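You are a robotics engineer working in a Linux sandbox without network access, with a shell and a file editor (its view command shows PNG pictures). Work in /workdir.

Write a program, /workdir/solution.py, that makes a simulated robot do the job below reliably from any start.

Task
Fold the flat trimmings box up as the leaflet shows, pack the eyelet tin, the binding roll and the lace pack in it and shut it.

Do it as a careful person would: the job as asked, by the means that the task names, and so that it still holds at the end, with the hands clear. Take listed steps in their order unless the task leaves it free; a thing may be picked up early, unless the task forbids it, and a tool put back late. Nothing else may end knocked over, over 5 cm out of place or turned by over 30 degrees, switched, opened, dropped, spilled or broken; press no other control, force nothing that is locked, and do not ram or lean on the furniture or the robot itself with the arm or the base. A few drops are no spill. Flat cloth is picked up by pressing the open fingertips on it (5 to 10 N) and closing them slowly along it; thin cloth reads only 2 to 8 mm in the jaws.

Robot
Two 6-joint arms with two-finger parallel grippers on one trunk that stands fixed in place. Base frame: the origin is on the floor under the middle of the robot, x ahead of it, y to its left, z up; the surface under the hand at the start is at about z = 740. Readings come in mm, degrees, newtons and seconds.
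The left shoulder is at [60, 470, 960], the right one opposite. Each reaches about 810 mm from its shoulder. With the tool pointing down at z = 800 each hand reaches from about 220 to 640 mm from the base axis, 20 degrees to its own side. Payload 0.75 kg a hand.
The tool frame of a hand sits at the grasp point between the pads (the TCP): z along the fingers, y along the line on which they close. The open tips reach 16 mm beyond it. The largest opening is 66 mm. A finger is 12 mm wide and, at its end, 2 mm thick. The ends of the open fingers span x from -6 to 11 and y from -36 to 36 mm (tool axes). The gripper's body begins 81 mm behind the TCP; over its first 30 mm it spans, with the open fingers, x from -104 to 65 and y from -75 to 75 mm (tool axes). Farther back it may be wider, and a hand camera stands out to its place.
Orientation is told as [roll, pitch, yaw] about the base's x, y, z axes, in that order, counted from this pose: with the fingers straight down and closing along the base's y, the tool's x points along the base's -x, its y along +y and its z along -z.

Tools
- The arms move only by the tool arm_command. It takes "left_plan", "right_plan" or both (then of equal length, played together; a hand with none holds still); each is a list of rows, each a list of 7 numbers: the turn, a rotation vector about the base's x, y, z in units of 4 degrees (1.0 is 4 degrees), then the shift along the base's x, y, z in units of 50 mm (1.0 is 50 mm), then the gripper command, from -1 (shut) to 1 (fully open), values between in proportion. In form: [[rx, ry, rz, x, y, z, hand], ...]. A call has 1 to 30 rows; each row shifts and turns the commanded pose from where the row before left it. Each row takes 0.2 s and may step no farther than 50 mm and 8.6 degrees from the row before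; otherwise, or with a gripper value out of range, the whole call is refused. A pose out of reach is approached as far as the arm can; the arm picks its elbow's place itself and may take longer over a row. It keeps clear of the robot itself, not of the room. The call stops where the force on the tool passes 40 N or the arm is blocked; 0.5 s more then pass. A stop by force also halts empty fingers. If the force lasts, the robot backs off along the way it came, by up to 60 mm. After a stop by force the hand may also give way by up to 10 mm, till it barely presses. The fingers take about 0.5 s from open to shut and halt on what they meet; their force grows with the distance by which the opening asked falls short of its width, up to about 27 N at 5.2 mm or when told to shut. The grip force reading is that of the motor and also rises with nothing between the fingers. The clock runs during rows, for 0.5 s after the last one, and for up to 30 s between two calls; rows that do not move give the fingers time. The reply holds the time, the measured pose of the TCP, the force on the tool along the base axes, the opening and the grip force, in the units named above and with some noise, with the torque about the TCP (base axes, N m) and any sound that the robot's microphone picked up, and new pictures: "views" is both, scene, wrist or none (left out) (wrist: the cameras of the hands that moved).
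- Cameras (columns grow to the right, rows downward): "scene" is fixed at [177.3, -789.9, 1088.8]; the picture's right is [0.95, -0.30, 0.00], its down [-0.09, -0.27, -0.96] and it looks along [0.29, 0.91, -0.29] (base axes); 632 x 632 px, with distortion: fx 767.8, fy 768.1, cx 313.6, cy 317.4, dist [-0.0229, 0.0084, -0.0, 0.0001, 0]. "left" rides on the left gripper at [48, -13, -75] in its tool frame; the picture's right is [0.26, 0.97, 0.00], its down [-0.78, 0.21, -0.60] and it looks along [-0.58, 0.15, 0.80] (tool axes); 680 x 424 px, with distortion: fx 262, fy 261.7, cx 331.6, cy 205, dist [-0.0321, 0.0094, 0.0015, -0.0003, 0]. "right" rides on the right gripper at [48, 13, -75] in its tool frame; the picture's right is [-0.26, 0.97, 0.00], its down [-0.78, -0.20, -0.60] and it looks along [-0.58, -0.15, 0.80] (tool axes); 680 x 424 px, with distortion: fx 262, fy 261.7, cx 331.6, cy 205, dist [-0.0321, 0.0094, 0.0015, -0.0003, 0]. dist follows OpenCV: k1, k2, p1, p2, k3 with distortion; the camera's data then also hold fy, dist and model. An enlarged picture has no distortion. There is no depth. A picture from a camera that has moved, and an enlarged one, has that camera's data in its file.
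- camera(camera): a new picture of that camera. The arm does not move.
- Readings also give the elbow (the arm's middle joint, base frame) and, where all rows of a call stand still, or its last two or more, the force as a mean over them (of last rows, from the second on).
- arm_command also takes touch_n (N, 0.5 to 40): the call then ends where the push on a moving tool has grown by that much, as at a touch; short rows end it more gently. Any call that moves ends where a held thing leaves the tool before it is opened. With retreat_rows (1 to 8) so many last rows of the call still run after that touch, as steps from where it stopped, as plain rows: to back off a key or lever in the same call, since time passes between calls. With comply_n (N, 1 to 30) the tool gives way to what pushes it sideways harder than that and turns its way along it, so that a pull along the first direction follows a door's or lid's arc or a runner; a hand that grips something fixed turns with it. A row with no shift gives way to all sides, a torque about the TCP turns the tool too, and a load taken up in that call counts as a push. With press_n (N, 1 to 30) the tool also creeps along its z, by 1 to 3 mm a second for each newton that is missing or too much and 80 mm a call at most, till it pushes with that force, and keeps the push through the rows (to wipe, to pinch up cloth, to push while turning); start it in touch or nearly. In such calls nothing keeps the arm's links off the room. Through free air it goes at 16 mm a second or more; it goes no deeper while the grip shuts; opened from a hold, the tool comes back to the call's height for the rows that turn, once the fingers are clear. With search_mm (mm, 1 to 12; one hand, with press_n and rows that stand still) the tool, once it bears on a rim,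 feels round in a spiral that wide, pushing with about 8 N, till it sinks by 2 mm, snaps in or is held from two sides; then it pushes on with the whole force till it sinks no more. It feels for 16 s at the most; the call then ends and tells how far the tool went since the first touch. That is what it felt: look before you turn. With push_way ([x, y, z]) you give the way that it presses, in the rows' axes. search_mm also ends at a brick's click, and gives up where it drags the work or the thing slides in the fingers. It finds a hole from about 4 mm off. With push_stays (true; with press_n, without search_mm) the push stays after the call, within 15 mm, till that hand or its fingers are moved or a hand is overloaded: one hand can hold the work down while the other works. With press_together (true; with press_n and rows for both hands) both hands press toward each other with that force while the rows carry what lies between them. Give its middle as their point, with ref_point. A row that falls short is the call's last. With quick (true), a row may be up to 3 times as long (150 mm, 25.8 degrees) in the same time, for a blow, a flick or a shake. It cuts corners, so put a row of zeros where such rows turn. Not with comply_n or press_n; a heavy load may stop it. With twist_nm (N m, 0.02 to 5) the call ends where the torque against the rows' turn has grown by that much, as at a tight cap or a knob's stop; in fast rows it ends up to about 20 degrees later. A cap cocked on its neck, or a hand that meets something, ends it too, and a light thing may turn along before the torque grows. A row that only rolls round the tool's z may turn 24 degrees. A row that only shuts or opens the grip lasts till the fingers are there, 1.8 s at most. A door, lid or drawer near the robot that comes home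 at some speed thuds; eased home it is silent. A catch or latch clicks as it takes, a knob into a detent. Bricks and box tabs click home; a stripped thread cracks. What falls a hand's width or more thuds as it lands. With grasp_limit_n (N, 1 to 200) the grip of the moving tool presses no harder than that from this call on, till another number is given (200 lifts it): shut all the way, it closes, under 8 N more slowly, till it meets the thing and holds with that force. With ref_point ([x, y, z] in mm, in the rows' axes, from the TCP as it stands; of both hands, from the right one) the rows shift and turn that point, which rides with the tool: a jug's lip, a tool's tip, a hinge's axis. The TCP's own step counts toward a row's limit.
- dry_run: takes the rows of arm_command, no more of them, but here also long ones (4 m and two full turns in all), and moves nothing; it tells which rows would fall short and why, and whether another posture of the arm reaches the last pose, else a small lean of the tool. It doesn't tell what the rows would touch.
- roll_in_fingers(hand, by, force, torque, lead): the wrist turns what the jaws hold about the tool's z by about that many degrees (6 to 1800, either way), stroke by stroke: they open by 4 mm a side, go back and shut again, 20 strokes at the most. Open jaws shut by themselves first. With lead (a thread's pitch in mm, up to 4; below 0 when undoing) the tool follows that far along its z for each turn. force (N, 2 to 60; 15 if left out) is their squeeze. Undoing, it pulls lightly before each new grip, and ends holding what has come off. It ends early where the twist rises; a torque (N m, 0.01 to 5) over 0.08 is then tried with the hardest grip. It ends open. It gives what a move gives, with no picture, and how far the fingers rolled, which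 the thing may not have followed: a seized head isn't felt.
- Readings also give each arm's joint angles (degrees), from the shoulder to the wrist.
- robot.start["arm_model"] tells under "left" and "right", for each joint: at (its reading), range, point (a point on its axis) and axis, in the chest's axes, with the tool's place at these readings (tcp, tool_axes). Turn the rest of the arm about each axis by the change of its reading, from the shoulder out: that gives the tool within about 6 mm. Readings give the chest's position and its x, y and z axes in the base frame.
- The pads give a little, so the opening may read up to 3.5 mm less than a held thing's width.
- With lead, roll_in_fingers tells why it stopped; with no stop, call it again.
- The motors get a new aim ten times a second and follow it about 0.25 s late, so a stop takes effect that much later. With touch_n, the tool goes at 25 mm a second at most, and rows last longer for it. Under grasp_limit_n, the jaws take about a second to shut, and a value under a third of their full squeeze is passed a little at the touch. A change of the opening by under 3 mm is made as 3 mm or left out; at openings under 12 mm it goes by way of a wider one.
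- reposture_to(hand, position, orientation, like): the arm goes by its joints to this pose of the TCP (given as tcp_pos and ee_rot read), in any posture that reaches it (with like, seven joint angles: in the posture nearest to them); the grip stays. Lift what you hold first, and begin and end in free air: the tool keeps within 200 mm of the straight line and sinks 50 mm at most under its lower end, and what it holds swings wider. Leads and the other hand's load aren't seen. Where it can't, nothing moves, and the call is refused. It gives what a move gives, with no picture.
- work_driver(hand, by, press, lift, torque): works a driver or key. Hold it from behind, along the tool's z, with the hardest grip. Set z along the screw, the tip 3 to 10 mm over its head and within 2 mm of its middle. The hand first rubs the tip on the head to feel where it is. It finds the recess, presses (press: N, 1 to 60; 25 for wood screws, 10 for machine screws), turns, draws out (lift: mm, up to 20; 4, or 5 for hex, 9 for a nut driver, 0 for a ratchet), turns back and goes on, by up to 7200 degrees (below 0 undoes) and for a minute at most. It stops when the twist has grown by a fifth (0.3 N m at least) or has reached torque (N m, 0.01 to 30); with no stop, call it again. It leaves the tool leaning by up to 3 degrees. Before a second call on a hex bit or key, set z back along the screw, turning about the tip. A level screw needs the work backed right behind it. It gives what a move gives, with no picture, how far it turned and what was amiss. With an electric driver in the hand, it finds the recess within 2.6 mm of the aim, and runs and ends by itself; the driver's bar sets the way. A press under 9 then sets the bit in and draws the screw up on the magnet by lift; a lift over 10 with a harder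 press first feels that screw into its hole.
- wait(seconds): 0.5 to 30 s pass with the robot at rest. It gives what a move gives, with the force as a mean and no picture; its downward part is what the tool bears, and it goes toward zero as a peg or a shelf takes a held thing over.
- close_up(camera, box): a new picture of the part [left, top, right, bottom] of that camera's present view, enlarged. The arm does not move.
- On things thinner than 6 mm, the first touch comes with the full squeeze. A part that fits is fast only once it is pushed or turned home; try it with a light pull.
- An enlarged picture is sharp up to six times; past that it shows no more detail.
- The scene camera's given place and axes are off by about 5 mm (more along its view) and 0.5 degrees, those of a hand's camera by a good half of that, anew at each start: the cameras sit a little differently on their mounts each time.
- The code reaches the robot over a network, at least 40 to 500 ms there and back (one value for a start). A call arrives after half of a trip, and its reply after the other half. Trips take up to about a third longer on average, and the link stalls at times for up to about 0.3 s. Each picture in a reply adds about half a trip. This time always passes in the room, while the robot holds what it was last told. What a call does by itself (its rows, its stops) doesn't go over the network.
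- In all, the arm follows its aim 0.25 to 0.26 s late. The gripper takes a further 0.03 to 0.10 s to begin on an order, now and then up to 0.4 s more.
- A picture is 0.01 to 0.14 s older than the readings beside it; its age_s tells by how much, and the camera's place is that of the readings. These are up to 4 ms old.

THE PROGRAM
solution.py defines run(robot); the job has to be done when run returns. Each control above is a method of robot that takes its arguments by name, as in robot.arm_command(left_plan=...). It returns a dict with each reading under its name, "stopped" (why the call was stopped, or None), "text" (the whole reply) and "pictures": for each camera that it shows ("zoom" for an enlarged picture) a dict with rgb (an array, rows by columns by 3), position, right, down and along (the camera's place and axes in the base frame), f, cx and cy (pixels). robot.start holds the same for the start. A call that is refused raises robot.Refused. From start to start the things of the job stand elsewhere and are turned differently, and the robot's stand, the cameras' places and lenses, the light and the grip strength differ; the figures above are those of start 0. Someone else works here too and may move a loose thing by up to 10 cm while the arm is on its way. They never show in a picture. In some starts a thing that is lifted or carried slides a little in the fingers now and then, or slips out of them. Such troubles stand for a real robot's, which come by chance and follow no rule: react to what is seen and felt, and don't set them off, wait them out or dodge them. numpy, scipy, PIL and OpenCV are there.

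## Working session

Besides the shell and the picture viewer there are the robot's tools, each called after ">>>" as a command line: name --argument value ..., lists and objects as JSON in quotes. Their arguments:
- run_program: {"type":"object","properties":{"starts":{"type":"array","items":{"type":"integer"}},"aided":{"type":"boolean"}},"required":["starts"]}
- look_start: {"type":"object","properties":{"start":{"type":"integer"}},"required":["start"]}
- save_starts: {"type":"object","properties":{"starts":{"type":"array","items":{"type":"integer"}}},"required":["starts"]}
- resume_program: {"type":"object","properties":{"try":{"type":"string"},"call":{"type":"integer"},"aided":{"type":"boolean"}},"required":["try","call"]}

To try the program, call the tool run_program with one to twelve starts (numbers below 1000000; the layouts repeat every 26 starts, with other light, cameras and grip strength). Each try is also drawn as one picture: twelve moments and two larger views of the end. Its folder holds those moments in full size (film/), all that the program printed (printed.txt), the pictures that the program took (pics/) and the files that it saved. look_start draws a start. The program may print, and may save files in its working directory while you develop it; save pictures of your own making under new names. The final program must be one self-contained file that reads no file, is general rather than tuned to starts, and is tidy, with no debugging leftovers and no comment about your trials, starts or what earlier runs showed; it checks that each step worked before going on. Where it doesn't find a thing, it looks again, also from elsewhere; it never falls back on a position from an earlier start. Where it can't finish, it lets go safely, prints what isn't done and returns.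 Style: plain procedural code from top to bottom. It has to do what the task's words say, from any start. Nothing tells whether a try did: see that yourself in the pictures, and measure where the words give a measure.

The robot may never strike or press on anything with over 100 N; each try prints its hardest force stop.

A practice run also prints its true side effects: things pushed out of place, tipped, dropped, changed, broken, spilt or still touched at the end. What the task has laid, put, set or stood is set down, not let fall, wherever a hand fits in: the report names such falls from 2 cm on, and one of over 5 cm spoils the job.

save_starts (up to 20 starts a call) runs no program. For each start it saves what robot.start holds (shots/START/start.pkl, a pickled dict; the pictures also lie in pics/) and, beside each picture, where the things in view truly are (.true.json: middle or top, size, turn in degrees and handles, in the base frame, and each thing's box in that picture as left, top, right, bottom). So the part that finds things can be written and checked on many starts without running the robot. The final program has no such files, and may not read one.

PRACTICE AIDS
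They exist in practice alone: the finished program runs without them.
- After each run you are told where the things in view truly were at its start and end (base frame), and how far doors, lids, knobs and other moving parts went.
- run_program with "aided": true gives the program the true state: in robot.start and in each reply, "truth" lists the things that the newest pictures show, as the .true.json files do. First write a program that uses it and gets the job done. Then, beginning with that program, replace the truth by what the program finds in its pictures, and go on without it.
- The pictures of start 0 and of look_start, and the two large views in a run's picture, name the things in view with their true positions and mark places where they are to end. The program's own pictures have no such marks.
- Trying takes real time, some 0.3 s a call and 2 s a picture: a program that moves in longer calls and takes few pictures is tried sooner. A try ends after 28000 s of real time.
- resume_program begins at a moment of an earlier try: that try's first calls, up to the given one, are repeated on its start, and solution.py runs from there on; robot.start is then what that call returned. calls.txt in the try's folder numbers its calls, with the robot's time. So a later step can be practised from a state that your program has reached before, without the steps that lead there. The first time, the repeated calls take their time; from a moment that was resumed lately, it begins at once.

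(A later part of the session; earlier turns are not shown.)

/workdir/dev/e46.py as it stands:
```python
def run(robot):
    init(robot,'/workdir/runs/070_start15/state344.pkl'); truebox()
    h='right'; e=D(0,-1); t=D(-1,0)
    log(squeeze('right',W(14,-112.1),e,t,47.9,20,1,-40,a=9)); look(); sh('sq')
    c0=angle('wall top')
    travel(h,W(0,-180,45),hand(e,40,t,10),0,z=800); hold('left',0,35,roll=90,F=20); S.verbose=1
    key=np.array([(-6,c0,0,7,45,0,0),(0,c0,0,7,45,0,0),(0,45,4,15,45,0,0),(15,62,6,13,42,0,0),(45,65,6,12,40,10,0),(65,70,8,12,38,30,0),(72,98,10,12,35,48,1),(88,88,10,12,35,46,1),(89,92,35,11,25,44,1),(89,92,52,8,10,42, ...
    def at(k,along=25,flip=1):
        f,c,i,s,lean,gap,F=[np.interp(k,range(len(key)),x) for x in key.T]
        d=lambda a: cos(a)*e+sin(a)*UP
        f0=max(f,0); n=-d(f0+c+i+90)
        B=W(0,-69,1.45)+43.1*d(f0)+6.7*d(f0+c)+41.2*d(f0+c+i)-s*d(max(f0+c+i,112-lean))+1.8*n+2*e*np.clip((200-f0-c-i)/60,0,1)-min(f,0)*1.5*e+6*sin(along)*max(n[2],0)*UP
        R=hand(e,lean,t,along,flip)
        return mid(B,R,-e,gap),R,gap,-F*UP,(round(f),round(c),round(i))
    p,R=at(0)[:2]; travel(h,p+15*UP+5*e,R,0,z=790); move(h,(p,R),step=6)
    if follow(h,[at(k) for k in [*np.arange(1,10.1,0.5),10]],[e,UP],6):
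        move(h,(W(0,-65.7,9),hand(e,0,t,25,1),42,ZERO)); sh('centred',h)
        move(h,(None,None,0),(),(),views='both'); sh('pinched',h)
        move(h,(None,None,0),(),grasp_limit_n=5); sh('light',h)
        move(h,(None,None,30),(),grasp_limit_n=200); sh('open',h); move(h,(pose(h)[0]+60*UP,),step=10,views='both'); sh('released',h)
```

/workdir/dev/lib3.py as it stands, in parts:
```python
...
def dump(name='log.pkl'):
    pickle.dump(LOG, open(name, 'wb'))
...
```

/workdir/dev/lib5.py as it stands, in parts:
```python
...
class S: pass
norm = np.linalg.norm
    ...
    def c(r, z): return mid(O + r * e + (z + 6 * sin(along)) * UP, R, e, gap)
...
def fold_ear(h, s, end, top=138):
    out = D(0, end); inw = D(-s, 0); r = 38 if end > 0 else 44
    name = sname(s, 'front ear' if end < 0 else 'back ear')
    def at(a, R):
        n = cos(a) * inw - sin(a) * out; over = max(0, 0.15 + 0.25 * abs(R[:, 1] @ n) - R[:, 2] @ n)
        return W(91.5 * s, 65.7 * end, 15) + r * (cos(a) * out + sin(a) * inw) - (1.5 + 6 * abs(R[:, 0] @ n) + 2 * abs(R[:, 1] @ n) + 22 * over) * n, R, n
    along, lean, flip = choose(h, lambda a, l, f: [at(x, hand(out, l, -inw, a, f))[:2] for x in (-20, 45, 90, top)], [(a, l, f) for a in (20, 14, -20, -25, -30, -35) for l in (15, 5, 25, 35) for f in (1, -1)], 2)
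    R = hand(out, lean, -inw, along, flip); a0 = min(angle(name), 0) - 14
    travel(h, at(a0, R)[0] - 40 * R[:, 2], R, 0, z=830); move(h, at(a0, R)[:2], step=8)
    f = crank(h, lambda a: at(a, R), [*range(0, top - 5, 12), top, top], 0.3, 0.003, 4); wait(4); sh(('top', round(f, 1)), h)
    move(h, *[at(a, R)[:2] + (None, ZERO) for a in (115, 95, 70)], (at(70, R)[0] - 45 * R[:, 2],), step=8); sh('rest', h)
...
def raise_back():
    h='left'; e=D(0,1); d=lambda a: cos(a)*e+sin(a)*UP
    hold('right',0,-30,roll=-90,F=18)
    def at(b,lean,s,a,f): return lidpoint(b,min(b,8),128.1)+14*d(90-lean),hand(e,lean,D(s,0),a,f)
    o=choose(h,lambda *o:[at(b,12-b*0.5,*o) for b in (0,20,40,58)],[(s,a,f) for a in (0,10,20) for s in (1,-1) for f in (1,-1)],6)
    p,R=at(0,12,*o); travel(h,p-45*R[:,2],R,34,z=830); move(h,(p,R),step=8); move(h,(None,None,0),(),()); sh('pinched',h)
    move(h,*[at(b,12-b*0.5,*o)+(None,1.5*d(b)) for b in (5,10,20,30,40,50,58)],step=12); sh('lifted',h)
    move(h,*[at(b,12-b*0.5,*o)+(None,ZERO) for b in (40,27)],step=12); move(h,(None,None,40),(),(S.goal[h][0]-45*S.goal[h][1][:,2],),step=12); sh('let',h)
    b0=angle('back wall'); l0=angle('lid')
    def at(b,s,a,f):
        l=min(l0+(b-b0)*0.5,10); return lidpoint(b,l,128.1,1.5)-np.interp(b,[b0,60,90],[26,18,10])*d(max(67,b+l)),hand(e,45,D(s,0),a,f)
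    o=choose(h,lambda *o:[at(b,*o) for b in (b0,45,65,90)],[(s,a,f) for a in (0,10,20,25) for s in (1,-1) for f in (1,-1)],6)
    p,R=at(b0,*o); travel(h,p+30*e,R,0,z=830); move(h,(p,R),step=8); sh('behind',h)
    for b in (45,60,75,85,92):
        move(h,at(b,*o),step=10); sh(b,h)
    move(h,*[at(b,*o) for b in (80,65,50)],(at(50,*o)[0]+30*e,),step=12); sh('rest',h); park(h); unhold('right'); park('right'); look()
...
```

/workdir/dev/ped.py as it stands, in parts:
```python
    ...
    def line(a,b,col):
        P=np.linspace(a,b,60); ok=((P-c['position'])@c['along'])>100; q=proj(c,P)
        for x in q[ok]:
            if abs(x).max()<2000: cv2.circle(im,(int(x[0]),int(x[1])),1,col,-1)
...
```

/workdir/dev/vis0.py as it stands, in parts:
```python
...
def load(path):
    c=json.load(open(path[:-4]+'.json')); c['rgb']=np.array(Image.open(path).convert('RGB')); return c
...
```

```bash
cd /workdir/dev; cat > p1_core.py <<'EOF'
"""Folds the flat trimmings box, packs the tin, the roll and the lace pack in it and shuts it.

Lengths are in mm, angles in degrees, forces in N. The box frame has its origin on the table under the
middle of the floor panel, u across the box (away from the robot), v toward the lid and z up.
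"""
import pickle, time, traceback  #dev
from types import SimpleNamespace

import cv2
import numpy as np
from numpy.linalg import norm
from scipy import ndimage
from scipy.spatial.transform import Rotation

S = SimpleNamespace()  # all that is known about the robot and the work


class Trouble(Exception):
    """A step can't go on as planned."""


# ---------------------------------------------------------------- geometry

UP = np.array([0.0, 0.0, 1.0])
ZERO = np.zeros(3)


def sin(a):
    return np.sin(np.radians(a))


def cos(a):
    return np.cos(np.radians(a))


def unit(v):
    return np.asarray(v, float) / norm(v)


def azimuth(d):
    return np.degrees(np.arctan2(d[1], d[0]))


def wrap(a):
    return (a + 180) % 360 - 180


def turn(x, y, z):
    """Rotation matrix of a rotation vector."""
    return cv2.Rodrigues(np.radians([x, y, z]))[0]


def turn_between(A, B):
    """Rotation vector that takes orientation A to B."""
    return np.degrees(cv2.Rodrigues(B @ A.T)[0][:, 0])


def rx(a):
    return turn(a, 0, 0)


def ry(a):
    return turn(0, a, 0)


def rz(a):
    return turn(0, 0, a)


def swing(e, a):
    """The level direction e raised by the angle a."""
    return cos(a) * e + sin(a) * UP


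def keyframe(table, k):
    """Row k of a table, interpolated between whole numbers."""
    return [np.interp(k, range(len(table)), column) for column in zip(*table)]


# ---------------------------------------------------------------- the arms

HANDS = ("left", "right")
SIDE = {"left": 1, "right": -1}
OTHER = {"left": "right", "right": "left"}
DOWNWARD = np.diag([-1.0, 1.0, -1.0])  # tool axes at orientation [0, 0, 0]
FLANGE = np.array([[0, 0, 1.0], [0, 1, 0], [-1, 0, 0]])
TIP = np.array([2.5, 0, 16])  # between the fingertips, in the tool frame
UPPER_ARM = np.array([59.55, 0, 300])
FOREARM, WRIST = 300.0, 199.7
LOWEST = np.array([-170, -100, 0, -175, 8, -174.0])
HIGHEST = np.array([170, 69, 175, 175, 125, 174.0])
SERVO = np.radians([55, 250, 250, 40, 90, 40.0])  # joint stiffness, N m a degree


def shoulder(h):
    return np.array([60, 470 * SIDE[h], 960.0])


def forward(h, q):
    """TCP and tool axes at the joint angles q."""
    base = rz(q[0])
    fore = base @ ry(q[1] + q[2] - 90)
    R = fore @ rx(q[3]) @ ry(q[4]) @ rx(q[5]) @ FLANGE
    return shoulder(h) + base @ ry(q[1]) @ UPPER_ARM + FOREARM * fore[:, 0] + WRIST * R[:, 2], R


def inverse(h, tcp, R):
    """Joint angles of a TCP pose; out of reach, the shoulder joint comes out past its end."""
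    w = tcp - WRIST * R[:, 2] - shoulder(h)
    upper, d = norm(UPPER_ARM), min(norm(w), 605)
    rise = np.degrees(np.arcsin(w[2] / norm(w)))
    at_shoulder = np.degrees(np.arccos((upper**2 + d**2 - FOREARM**2) / (2 * upper * d)))
    at_wrist = np.degrees(np.arccos((FOREARM**2 + d**2 - upper**2) / (2 * FOREARM * d)))
    q2 = azimuth(UPPER_ARM[::2]) - rise - at_shoulder
    M = (rz(azimuth(w)) @ ry(at_wrist - rise)).T @ R @ FLANGE.T
    return np.array([azimuth(w), q2 + (norm(w) - d) * 9, at_wrist - rise + 90 - q2, azimuth([-M[2, 0], M[1, 0]]),
                     np.degrees(np.arccos(np.clip(M[0, 0], -1, 1))), azimuth([M[0, 2], M[0, 1]])])


def read_joints(h):
    R = Rotation.from_euler("xyz", S.reply[h + "_ee_rot"], degrees=True).as_matrix() @ DOWNWARD
    return inverse(h, np.array(S.reply[h + "_tcp_pos"]), R)


def opening(h):
    return S.reply[h + "_finger_gap"]


def tip_at(h, q):
    """True place of the fingertips and the tool axes when the joints read q."""
    tcp, R = forward(h, q + S.est[h + " joints"])
    return tcp + R @ TIP, R


def joints_for(h, p, R):
    """What the joints read when the fingertips truly are at p."""
    return inverse(h, p - R @ TIP, R) - S.est[h + " joints"]


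def pose(h):
    return tip_at(h, read_joints(h))


def finger(h, e):
    """Inner edge of the fingertip on the side of e."""
    p, R = pose(h)
    return p + R[:, 1] * np.sign(R[:, 1] @ e) * opening(h) / 2


def between(c, R, e, gap):
    """Where the middle of the tips is when the fingertip on the side of e is at c."""
    return c - R[:, 1] * np.sign(R[:, 1] @ e) * gap / 2


def statics(h, q):
    """Lever arms of a force at the tip, and how far weight and friction leave each joint off its command."""
    base = rz(q[0])
    fore = base @ ry(q[1] + q[2] - 90)
    tcp, R = forward(h, q)
    top = shoulder(h)
    elbow = top + base @ ry(q[1]) @ UPPER_ARM
    wrist = elbow + FOREARM * fore[:, 0]
    axes = np.array([UP, base[:, 1], base[:, 1], fore[:, 0], (fore @ rx(q[3]))[:, 1], R[:, 2]])
    points = np.array([top + base @ ry(q[1]) @ [20, 0, 210], elbow + 170 * fore[:, 0],
                       wrist + R @ [-10, 0, 80], tcp + R @ TIP])
    levers = np.cross(axes, points[:, None] - np.array([top, top, elbow, wrist, wrist, wrist])) / 1000
    weight = -9.81 * (levers[:3, :, 2] * [[0, 0.8, 0, 0, 0, 0], [0, 0.6, 0.6, 0, 0, 0], [1] * 6]).sum(0)
    sag = weight * [0, 0.125, 0.125, 0.6, 0.45, 1.0]
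    return levers[3], sag, np.array([0.1, 0.15 + 0.083 * abs(weight[1]), 0.43, 0.17, 0.2, 0.15])


def softness(h):
    """How far the tip gives for each newton, as a matrix."""
    levers = statics(h, read_joints(h))[0]
    return 1000 * levers.T @ np.diag(np.radians(1 / SERVO)) @ levers


def grip(e, lean, t, along=0, flip=1):
    """Tool axes that close along e, the body leaning toward e by lean and toward t by along.

    The camera is on the side of t unless flip is -1."""
    z = -(cos(along) * swing(e, 90 - lean) + sin(along) * t)
    y = swing(e, -lean)
    y = y * np.sign(np.cross(y, z) @ t) * flip
    return np.array([np.cross(y, z), y, z]).T


def reaching(h, p, roll=0):
    """Tool axes that point down at p, leaning toward the shoulder as far as the reach asks for."""
    d = p - shoulder(h)
    return rz(azimuth(d)) @ ry(-np.clip((norm(d[:2]) - 430) / 6.5, 0, 45)) @ rz(roll) @ DOWNWARD


def corner_rise(R):
    """How far the lowest corner of a shut fingertip lies under the middle of its end."""
    return 6 * abs(R[2, 0]) + 2 * abs(R[2, 1])


# ---------------------------------------------------------------- moving

def call(name, **arguments):
    S.calls += 1  #dev
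    try:
        reply = getattr(S.robot, name)(**arguments)
    except S.robot.Refused as refusal:
        S.calls -= 1  #dev
        raise Trouble(f"{name} was refused: {refusal}")
    if "left_tcp_pos" in reply:
        S.reply = reply
    S.clicks += sum(line.count("click") for line in reply["text"].split("\n") if "heard" in line)
    took(reply)  #dev
    return reply


def command_joints(h, q):
    """Brings the hand to a commanded pose that is known exactly."""
    tcp, R = forward(h, q)
    tcp, angles = np.round(tcp), np.round(Rotation.from_matrix(R @ DOWNWARD).as_euler("xyz", degrees=True))
    S.command[h] = inverse(h, tcp, Rotation.from_euler("xyz", angles, degrees=True).as_matrix() @ DOWNWARD)
    call("reposture_to", hand=h, position=list(tcp), orientation=list(angles), like=list(np.insert(S.command[h], 2, 0)))
    S.goal[h], S.bias[h] = [*pose(h), ZERO], np.zeros(6)
    S.lost.discard(h)


def go(paths, step=25, swivel=6, **options):
    """Moves hands together along paths of (tip, axes, opening, force); what is left out or None stays.

    The joints are soft, so each command lies beyond its aim by their sag, friction and load."""
    rows, q, lag = {h: [] for h in paths}, {}, {}
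    for h in paths:
        q[h] = read_joints(h)
        levers, sag, play = statics(h, q[h])
        lag[h] = np.clip((S.command[h] - S.bias[h] + sag - q[h] - levers @ S.goal[h][2] / SERVO) / play, -1, 1)
    command, goal, gap = dict(S.command), dict(S.goal), dict(S.gap)
    for points in zip(*paths.values()):
        start = dict(goal)
        for h, point in zip(paths, points):
            given = (*point, None, None, None, None)
            p, R, gap[h], force = [old if new is None else new for old, new in zip((*goal[h][:2], gap[h], goal[h][2]), given)]
            goal[h] = [p, R, force]
        turns = {h: turn_between(start[h][1], goal[h][1]) for h in paths}
        count = max(1, *[int(np.ceil(max(norm(goal[h][0] - start[h][0]) / step, norm(turns[h]) / swivel,
                                         norm(goal[h][2] - start[h][2]) / 6))) for h in paths])
        for k in range(1, count + 1):
            shift = {}
            for h in paths:
                (p0, R0, f0), (p1, _, f1), t = start[h], goal[h], k / count
                aim, force = joints_for(h, p0 + (p1 - p0) * t, turn(*turns[h] * t) @ R0), f0 + (f1 - f0) * t
                if force[2] < -3.5:
                    before = joints_for(h, p0 + (p1 - p0) * (k - 1) / count, turn(*turns[h] * (k - 1) / count) @ R0)
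                    lag[h] = np.clip((aim - before) / 0.12, -1, 1)
                else:
                    lag[h] = np.clip(lag[h] + (aim - q[h]) / 0.12, -1, 1)
                levers, sag, play = statics(h, aim)
                new = aim - sag + play * lag[h] + levers @ force / SERVO + S.bias[h]
                if (new < LOWEST).any() or (new > HIGHEST).any() or abs(new - command[h]).max() > 90:
                    raise Trouble(f"the {h} hand can't reach that")
                (a, Ra), (b, Rb) = forward(h, command[h]), forward(h, new)
                shift[h] = np.r_[turn_between(Ra, Rb) / 4, (b - a) / 50]
                q[h], command[h] = aim, new
            parts = max(int(max(norm(d[:3]) / 2.1, norm(d[3:]) / 0.98)) + 1 for d in shift.values())
            for h in paths:
                rows[h] += [[*map(float, shift[h] / parts), float(np.clip(gap[h] / 33 - 1, -1, 1))]] * parts
    S.command, S.goal, S.gap = command, goal, gap
    for i in range(0, len(rows[h]), 30):
        reply = call("arm_command", views="none", **{h + "_plan": rows[h][i:i + 30] for h in paths}, **options)
        short = [f"{key}: {reply[key]}" for key in reply if "out of reach" in key]
        if reply["stopped"] or short:
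            for h in HANDS if reply["stopped"] else paths:
                q = read_joints(h)
                S.command[h], S.goal[h], S.bias[h] = q - statics(h, q)[1], [*pose(h), ZERO], np.zeros(6)
                S.lost.add(h)
            raise Trouble(reply["stopped"] or short[0])
    save()  #dev


def move(h, *path, **options):
    go({h: path}, **options)


def pushing(force):
    """A point of a path that changes only the force."""
    return None, None, None, force


def fingers(gap):
    """A point of a path that changes only the opening."""
    return None, None, gap


STAY = ()


def correct(h):
    """Takes most of the hand's present miss into its next commands."""
    S.bias[h] = S.bias[h] + 0.6 * (joints_for(h, *S.goal[h][:2]) - read_joints(h))


def settle(h, rounds=2):
    for _ in range(rounds):
        if norm(S.goal[h][0] - pose(h)[0]) < 1.2:
            break
        correct(h)
        move(h, STAY)


def glide(h, p):
    """Creeps to p through free air, correcting the miss on the way."""
    start = S.goal[h][0]
    count = int(norm(p - start) / 6) + 1
    for k in range(1, count + 1):
        correct(h)
        move(h, (start + (p - start) * k / count,), step=3)


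def follow(h, path, most=6):
    """Leads the tip along a path of (tip, axes, opening, force), pushing harder where it lags in the given plane."""
    extra, plane = ZERO, np.array([way(0, 1), UP])
    for p, R, gap, force in path:
        move(h, (p, R, gap, force + extra), step=5, swivel=4)
        extra = extra + 0.7 * plane.T @ np.linalg.solve(plane @ softness(h) @ plane.T, plane @ (p - pose(h)[0]))
        extra = extra * min(1, most / norm(extra))
        trace(h, extra)  #dev


def crank(h, place, angles, push=1.0, growth=0.02, most=9):
    """Swings a panel through the angles; place(angle) gives the tip, the tool axes and the way of pushing."""
    last = angles[0]
    for angle in angles:
        p, R, n = place(angle)
        push, last = push + growth * (angle - last), angle
        for _ in range(3):
            move(h, (p, R, None, push * n), step=5)
            lag = (p - pose(h)[0]) @ n
            push = np.clip(push + 0.7 * lag / (n @ softness(h) @ n), 0, most)
            trace(h, angle, push)  #dev
            if lag < 7:
                break
        else:
            break
    return push


EOF
cat > p2_box.py <<'EOF'
# ---------------------------------------------------------------- the box

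TABLE = 740.0
CARD = 2.9
NEAR, FAR = -1, 1
WHICH = {NEAR: "near ", FAR: "far "}


def cut_blank():
    """Each panel's parent, the middle of its hinge, its outward direction and its outline on the flat blank."""
    def both(*half):
        return [*half, *[(-u, v) for u, v in reversed(half)]]

    panels = {
        "floor": (None, (0, 0), (0, 1), both((91.5, -69), (91.5, 69))),
        "front wall": ("floor", (0, -69), (0, -1), both((91.7, -112.1), (91.7, -69))),
        "wall top": ("front wall", (0, -112.1), (0, -1), both((88.3, -118.8), (88.5, -112.1))),
        "inner wall": ("wall top", (0, -118.8), (0, -1), both((85.3, -160), (88, -118.8))),
        "back wall": ("floor", (0, 69), (0, 1), both((91.7, 69), (91.7, 112.1))),
        "lid": ("back wall", (0, 112.1), (0, 1), both((87, 112.1), (87, 240.2))),
        "flap": ("lid", (0, 240.2), (0, 1), both((81.8, 240.2), (70.2, 274.8))),
    }
    for s, which in WHICH.items():
        for name, parent, hinge, out, outline in (
            ("side", which + "side", (91.5, 0), (1, 0), [(91.5, -65.7), (134.7, -65.7), (134.7, 65.7), (91.5, 65.7)]),
            ("back ear", which + "side", (113, 65.7), (0, 1),
             [(95, 65.7), (132.6, 65.7), (132.6, 95.6), (122.6, 114.8), (95, 114.8)]),
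            ("front ear", which + "side", (113, -65.7), (0, -1),
             [(94.8, -122), (122.5, -122), (132.5, -103.2), (132.5, -65.7), (94.8, -65.7)]),
            ("wing", "lid", (87, 180), (1, 0),
             [(87, 118), (95.3, 119.1), (106.1, 129.5), (115.9, 143.5), (122.2, 158.4), (122.2, 219.4), (87, 232.7)]),
        ):
            mirrored = [(s * u, v) for u, v in outline][::s]
            panels[which + name] = ("floor" if name == "side" else parent, (s * hinge[0], hinge[1]), (s * out[0], out[1]), mirrored)
    return {name: SimpleNamespace(parent=parent, hinge=np.array([*hinge, CARD / 2]), out=np.array([*out, 0.0]),
                                  outline=np.array(outline, float),
                                  width=((np.array(outline) - hinge) @ out).max())
            for name, (parent, hinge, out, outline) in panels.items()}


PANELS = cut_blank()
FOLDS = [name for name in PANELS if name != "floor"]


def box_axes(box):
    """The box frame; it is mirrored when the lid lies to the right, so that both cases are worked alike."""
    return rz(box[2]) @ np.diag([S.mirror, 1, 1])


def way(u, v, z=0):
    return box_axes(S.est["box"]) @ [u, v, z]


def at(u, v, z=0):
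    return np.array([*S.est["box"][:2], TABLE]) + way(u, v, z)


def in_box(p):
    return (p - at(0, 0)) @ box_axes(S.est["box"])


def angle(name):
    return S.est[name][0]


def frames(est):
    """For each panel the rotation and shift that take a point of the flat blank to its place in the room."""
    placed = {"floor": (box_axes(est["box"]), np.array([*est["box"][:2], TABLE]))}
    for name in FOLDS:
        panel = PANELS[name]
        (R, t), fold = placed[panel.parent], turn(*est[name][0] * np.array([panel.out[1], -panel.out[0], 0]))
        placed[name] = R @ fold, t + R @ (panel.hinge - fold @ panel.hinge)
    return placed


def cover(step):
    """Points spread over the faces and rims of each panel."""
    points = {}
    for name, panel in PANELS.items():
        outline = panel.outline.astype(np.float32)
        low, high = outline.min(0), outline.max(0)
        grid = [(u, v) for u in np.arange(low[0] + step / 2, high[0], step) for v in np.arange(low[1] + step / 2, high[1], step)
                if cv2.pointPolygonTest(outline, (float(u), float(v)), False) > 0]
        for a, b in zip(outline, np.roll(outline, -1, 0)):
            grid += list(np.linspace(a, b, int(norm(b - a) / step) + 2)[:-1])
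        points[name] = np.c_[grid, np.full(len(grid), CARD / 2)]
    return points


COVER = cover(18)


def box_points():
    return np.concatenate([COVER[name] @ R.T + t for name, (R, t) in frames(S.est).items()])


# ---------------------------------------------------------------- keeping clear

FINGER_BALLS = np.array([(2.5, 2, 12, 5), (0, 7, -10, 11), (-4, 12, -35, 17), (-6, 15, -62, 20)])
BODY_BALLS = np.array([(0, y, -95, 23) for y in (-56, -28, 0, 28, 56)] + [
    (-80, 0, -112, 31), (-40, 0, -128, 18), (0, 0, -135, 34), (0, 0, -170, 32), (0, 0, -200, 30)])


def balls(h, p, R, gap):
    """Spheres (x, y, z, radius) that hold the hand and forearm; the first eight are the fingers."""
    opened = FINGER_BALLS + [0, gap / 2, 0, 0]
    hand = np.r_[opened, opened * [1, -1, 1, 1], BODY_BALLS, [(50, -13 * SIDE[h], -80, 20)]]
    hand[:, :3] = (hand[:, :3] - TIP) @ R.T + p
    q = joints_for(h, p, R)
    elbow, wrist = shoulder(h) + rz(q[0]) @ ry(min(q[1], 90)) @ UPPER_ARM, hand[-2, :3]
    return np.r_[hand, [np.r_[wrist + (elbow - wrist) * t, 28] for t in (0.15, 0.3, 0.5, 0.7)]]


def apart(A, B):
    """Least distance between spheres A and the spheres or points B."""
    return (norm(A[:, None, :3] - B[:, :3], axis=2) - A[:, 3:] - (B[:, 3] if B.shape[1] > 3 else 0)).min()


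def other_balls(h):
    return balls(OTHER[h], *S.goal[OTHER[h]][:2], S.gap[OTHER[h]])


def room(h, p, R, gap=0, other=None):
    """How comfortably a pose lies within the joints' ranges and clear of the other hand and the table."""
    q, mine = joints_for(h, p, R), balls(h, p, R, gap)
    body = mine[8:]
    return min(65 - q[1], q[4] - 17, 120 - q[4], 166 - abs(q[5]), 166 - abs(q[3]),
               (apart(mine, other_balls(h) if other is None else other) - 8) / 2,
               (body[:, 2] - body[:, 3]).min() - TABLE - 20)


def choose(options, score, enough=4):
    """The first of the options that scores enough, or else the best."""
    best = None
    for option in options:
        value = score(*option)
        if best is None or value > best[0]:
            best = value, option
        if value >= enough:
            break
    note("choose", best[1], round(best[0], 1)) if best[0] < enough else None  #dev
    return best[1]


def home(h):
    return np.array([380, 330 * SIDE[h], 950.0])


def travel(h, p, R, gap=None, height=830):
    """Goes up, over by the joints and down to p, clear of the other hand and the box."""
    def raised(p, R, z):
        p = np.r_[p[:2], max(p[2], z)]
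        while joints_for(h, p, R)[1] > 66:
            p = p + 6 * unit(shoulder(h) - p + R[:, 2] * WRIST)
        return p

    if h in S.lost:
        p0, R0 = pose(h)
        move(h, (raised(p0, R0, height), R0, None, ZERO), step=15)
        command_joints(h, joints_for(h, S.goal[h][0] + 10 * UP, R0))
    p0, R0, _ = S.goal[h]
    S.bias[h] = np.zeros(6)
    gap = S.gap[h] if gap is None else gap
    other, box, best = other_balls(h), box_points(), None
    at_home = joints_for(h, home(h), DOWNWARD)
    for back, lift in [(0, 0), (0.1, 0), (0, 40), (0.2, 0), (0.2, 50), (0.4, 0), (0, 90), (0.4, 90), (0.7, 0), (0.7, 110), (1, 110)]:
        ends = [joints_for(h, raised(x, X, height + lift), X) for x, X in ((p0, R0), (p, R))]
        stops = [ends[0], *[q + back * (at_home - q) * [1, 1, 1, 0, 0, 0] for q in ends], ends[1]]
        path = [tip_at(h, ends[0])]
        for a, b in zip(stops, stops[1:]):
            path += [tip_at(h, q) for q in np.linspace(a, b, int(np.ceil(abs(b - a).max() / 10)) + 1)[1:]]
        spheres = [balls(h, *x, max(gap, S.gap[h])) for x in path]
        free = [apart(x, other) for x in spheres]
        score = min(min(free) - min(25, free[0] - 2, free[-1] - 2), min(apart(x, box) for x in spheres) - 15,
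                    min(x[0][2] for x in path) - height + 15)
        if best is None or score > best[0]:
            best = score, path, min(free)
        if score >= 0:
            break
    score, path, free = best
    note("travel", h, round(score), round(free)) if score < 0 else None  #dev
    if min(free, apart(balls(h, p, R, gap), other)) < 0:
        raise Trouble("the hands would meet")
    move(h, (*path[0], None, ZERO), *[(*x, gap) for x in path[1:]], (p, R, gap), step=35, swivel=8)


EOF
cat > p9_dev.py <<'EOF'
# ---------------------------------------------------------------- development only
np.set_printoptions(precision=1, suppress=True, linewidth=250)
S.calls = 0; S.truth = {}; S.verbose = 0; S.keep = 0
def note(*a): print(S.calls, *[round(float(x), 1) if isinstance(x, float) else x for x in a], file=open('log.txt', 'a'))
def took(reply):
    if 'truth' in reply and reply.get('pictures'):
        for t in reply['truth']: S.truth[t['name']] = dict(t, call=S.calls)
def save():
    if S.keep: pickle.dump({k: v for k, v in vars(S).items() if k not in ('robot', 'reply')}, open('state%d.pkl' % S.calls, 'wb'))
def restore(robot, path):
    vars(S).update(pickle.load(open(path, 'rb'))); S.robot = robot; S.reply = robot.start
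def true_name(name):
    for s, which in WHICH.items():
        if name.startswith(which): return 'flat trimmings box ' + ('left ' if s * S.mirror < 0 else 'right ') + name[len(which):].replace('wing', 'lid wing')
    return 'flat trimmings box ' + name.replace('flap', 'lid flap')
def true_est():
    b = S.truth['flat trimmings box']; e = {'box': np.array([*b['centre'][:2], b['yaw']])}
    for n in FOLDS: e[n] = np.array([S.truth.get(true_name(n), {}).get('now', 0.0)])
    return e
def short(n): return ''.join(w[0] for w in n.split()) if n not in ('flap', 'far wing') else {'flap': 'fl', 'far wing': 'fwg'}[n]
def trace(h, *a):
    if S.verbose:
        if S.verbose > 1: call('camera', camera='scene'); save()
        p, R = pose(h); g = opening(h); e = true_est()
        note(h[0], *a, in_box(p + R[:, 1] * g / 2), in_box(p - R[:, 1] * g / 2) if g > 1 else '', 'err', in_box(p) - in_box(S.goal[h][0]), 'g', g,
             ' '.join('%s=%.0f' % (short(n), e[n][0]) for n in FOLDS if S.verbose > 1 and abs(e[n][0] - angle(n)) > 1.5), e['box'] if S.verbose > 1 else '')
EOF
cat > c1.py <<'EOF'
def aimed(h, target, az, zenith, distance, spin):
    """Tip and tool axes with which the hand's camera, so far from the target, sees it just past the fingers."""
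    e = rz(az) @ [1, 0, 0]
    R = grip(e, zenith, rz(-90 * SIDE[h]) @ -e) @ rz(spin) @ ry(14)
    return target + distance * swing(e, 90 - zenith) + R @ (TIP - [48, -13 * SIDE[h], -75]), R
def begin(robot):
    S.robot, S.reply, S.clicks, S.mirror = robot, robot.start, 0, 1
    S.command, S.goal, S.bias, S.gap, S.lost = {}, {}, {}, {h: 66 for h in HANDS}, set()
    S.est = {'box': np.array([440., 0, 0]), **{n: np.zeros(1) for n in FOLDS}, **{h + ' joints': np.zeros(6) for h in HANDS}}
    took(robot.start)
    for h in HANDS: command_joints(h, read_joints(h))
EOF
cat > t11.py <<'EOF'
exec(open('p1_core.py').read()+open('p2_box.py').read()+open('p9_dev.py').read()+open('c1.py').read())
S.mirror=1; S.est = {'box': np.array([440., 0, 0]), **{n: np.zeros(1) for n in FOLDS}, **{h + ' joints': np.zeros(6) for h in HANDS}}
S.goal={h:[home(h),DOWNWARD,ZERO] for h in HANDS}; S.gap={h:66 for h in HANDS}
h='left'
for o in [(440,30,100,35,400,0),(440,30,140,25,380,0),(440,60,170,10,340,0),(440,100,180,25,300,90),(440,100,180,25,300,-90),(440,60,90,20,300,140),(440,60,90,20,300,-140),(420,120,40,25,280,0),(420,120,-100,25,280,180),(420,120,-120,30,280,90),(420,120,-120,30,280,-90),(440,60,200,35,330,-90),(440,60,200,35,330,90),(440,60,70,45,300,60),(440,60,70,45,300,-60)]:
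    p,R=aimed(h,np.array([*o[:2],740.]),*o[2:]); print(o,p,joints_for(h,p,R),round(room(h,p,R,66)))
p,R=aimed('right',np.array([440,-30,740.]),-100,35,400,0); print(p,joints_for('right',p,R))
EOF
python3 t11.py
```

```text
(440, 30, 100, 35, 400, 0) [430.  214.2 978.9] [-17.7  15.   91.4 -38.9  74.5 -12.2] 45
(440, 30, 140, 25, 380, 0) [354.3 130.8 988.9] [-42.6   1.4 104.2 -16.9  50.1 -81.4] 33
(440, 60, 170, 10, 340, 0) [390.1  91.3 974.8] [ -46.4   16.9   82.5   -6.    64.4 -123.3] 43
(440, 100, 180, 25, 300, 90) [375.2 113.  931.2] [-52.2  20.6  84.1   9.3  68.7 -55.1] 44
(440, 100, 180, 25, 300, -90) [335.1  87.  912.5] [-70.3  17.5 102.4  46.2  55.1  83.9] 38
(440, 60, 90, 20, 300, 140) [431.4 105.9 936.9] [-44.7  22.8  80.4  -0.1  61.6  93.5] 42
(440, 60, 90, 20, 300, -140) [414.7 132.7 927.1] [ -36.7   11.8  103.9  -25.    40.2 -162.8] 3
(420, 120, 40, 25, 280, 0) [501.8 159.7 898.3] [-28.5 310.5  17.3 -19.8 120.1  17.9] -246
(420, 120, -100, 25, 280, 180) [430.6  52.6 909.3] [-51.5 659.2  17.3  10.4 125.6 -40.5] -594
(420, 120, -120, 30, 280, 90) [373.2  64.9 907.6] [ -57.9   40.    56.9   14.1   90.8 -118.7] 25
(420, 120, -120, 30, 280, -90) [376.5  18.7 885.4] [-67.6 341.6  17.3  38.7 118.2  63.9] -277
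(440, 60, 200, 35, 330, -90) [303.1  -3.7 916.3] [-80.5  43.2  62.7  48.   87.3  71.2] 22
(440, 60, 200, 35, 330, 90) [328.2  33.2 941.7] [-66.8  31.1  67.   21.2  81.3 -90. ] 34
(440, 60, 70, 45, 300, 60) [506.5 177.3 890.9] [-20.9  44.6  56.9 -32.7  86.8  66.3] 20
(440, 60, 70, 45, 300, -60) [494.6 210.5 863.8] [-10.7  48.5  68.5 -53.5  89.  -33.4] 17
[ 430.  -214.2  978.9] [17.7 15.  91.4 38.9 74.5 12.2]
```

```bash
cd /workdir/dev; cat > c2.py <<'EOF'
VIEWS=[(480,260,180,12,400,90),(440,60,170,10,340,0),(440,100,180,25,300,-90),(440,60,90,20,300,140),(420,120,-120,30,280,90),(440,60,200,35,330,90),(440,60,70,45,300,60),(440,60,70,45,300,-60),(440,30,100,35,400,0)]
def view_pose(h,x,y,az,zen,d,spin): return aimed(h,np.array([x,y*SIDE[h],TABLE]),az*SIDE[h],zen,d,spin*SIDE[h])
def run(robot):
    begin(robot); shots=[]
    def snap(c):
        r=call('camera',camera=c); shots.append(dict(r['pictures'][c],camera=c,reply={k:v for k,v in r.items() if k not in ('pictures','text')},last={k:v for k,v in S.reply.items() if k not in ('pictures','text')}))
    for h in HANDS: travel(h,*view_pose(h,*VIEWS[-1]),height=900)
    for h in HANDS:
        for v in VIEWS:
            travel(h,*view_pose(h,*v),height=860); move(h,STAY,STAY); snap(h)
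    snap('scene')
    pickle.dump((shots,S.truth),open('shots.pkl','wb')); note('done',time.process_time(),list(shots[-1]['reply'])[:8])
EOF
cat p1_core.py p2_box.py p9_dev.py c1.py c2.py > ../solution.py
```

```text
(no output)
```

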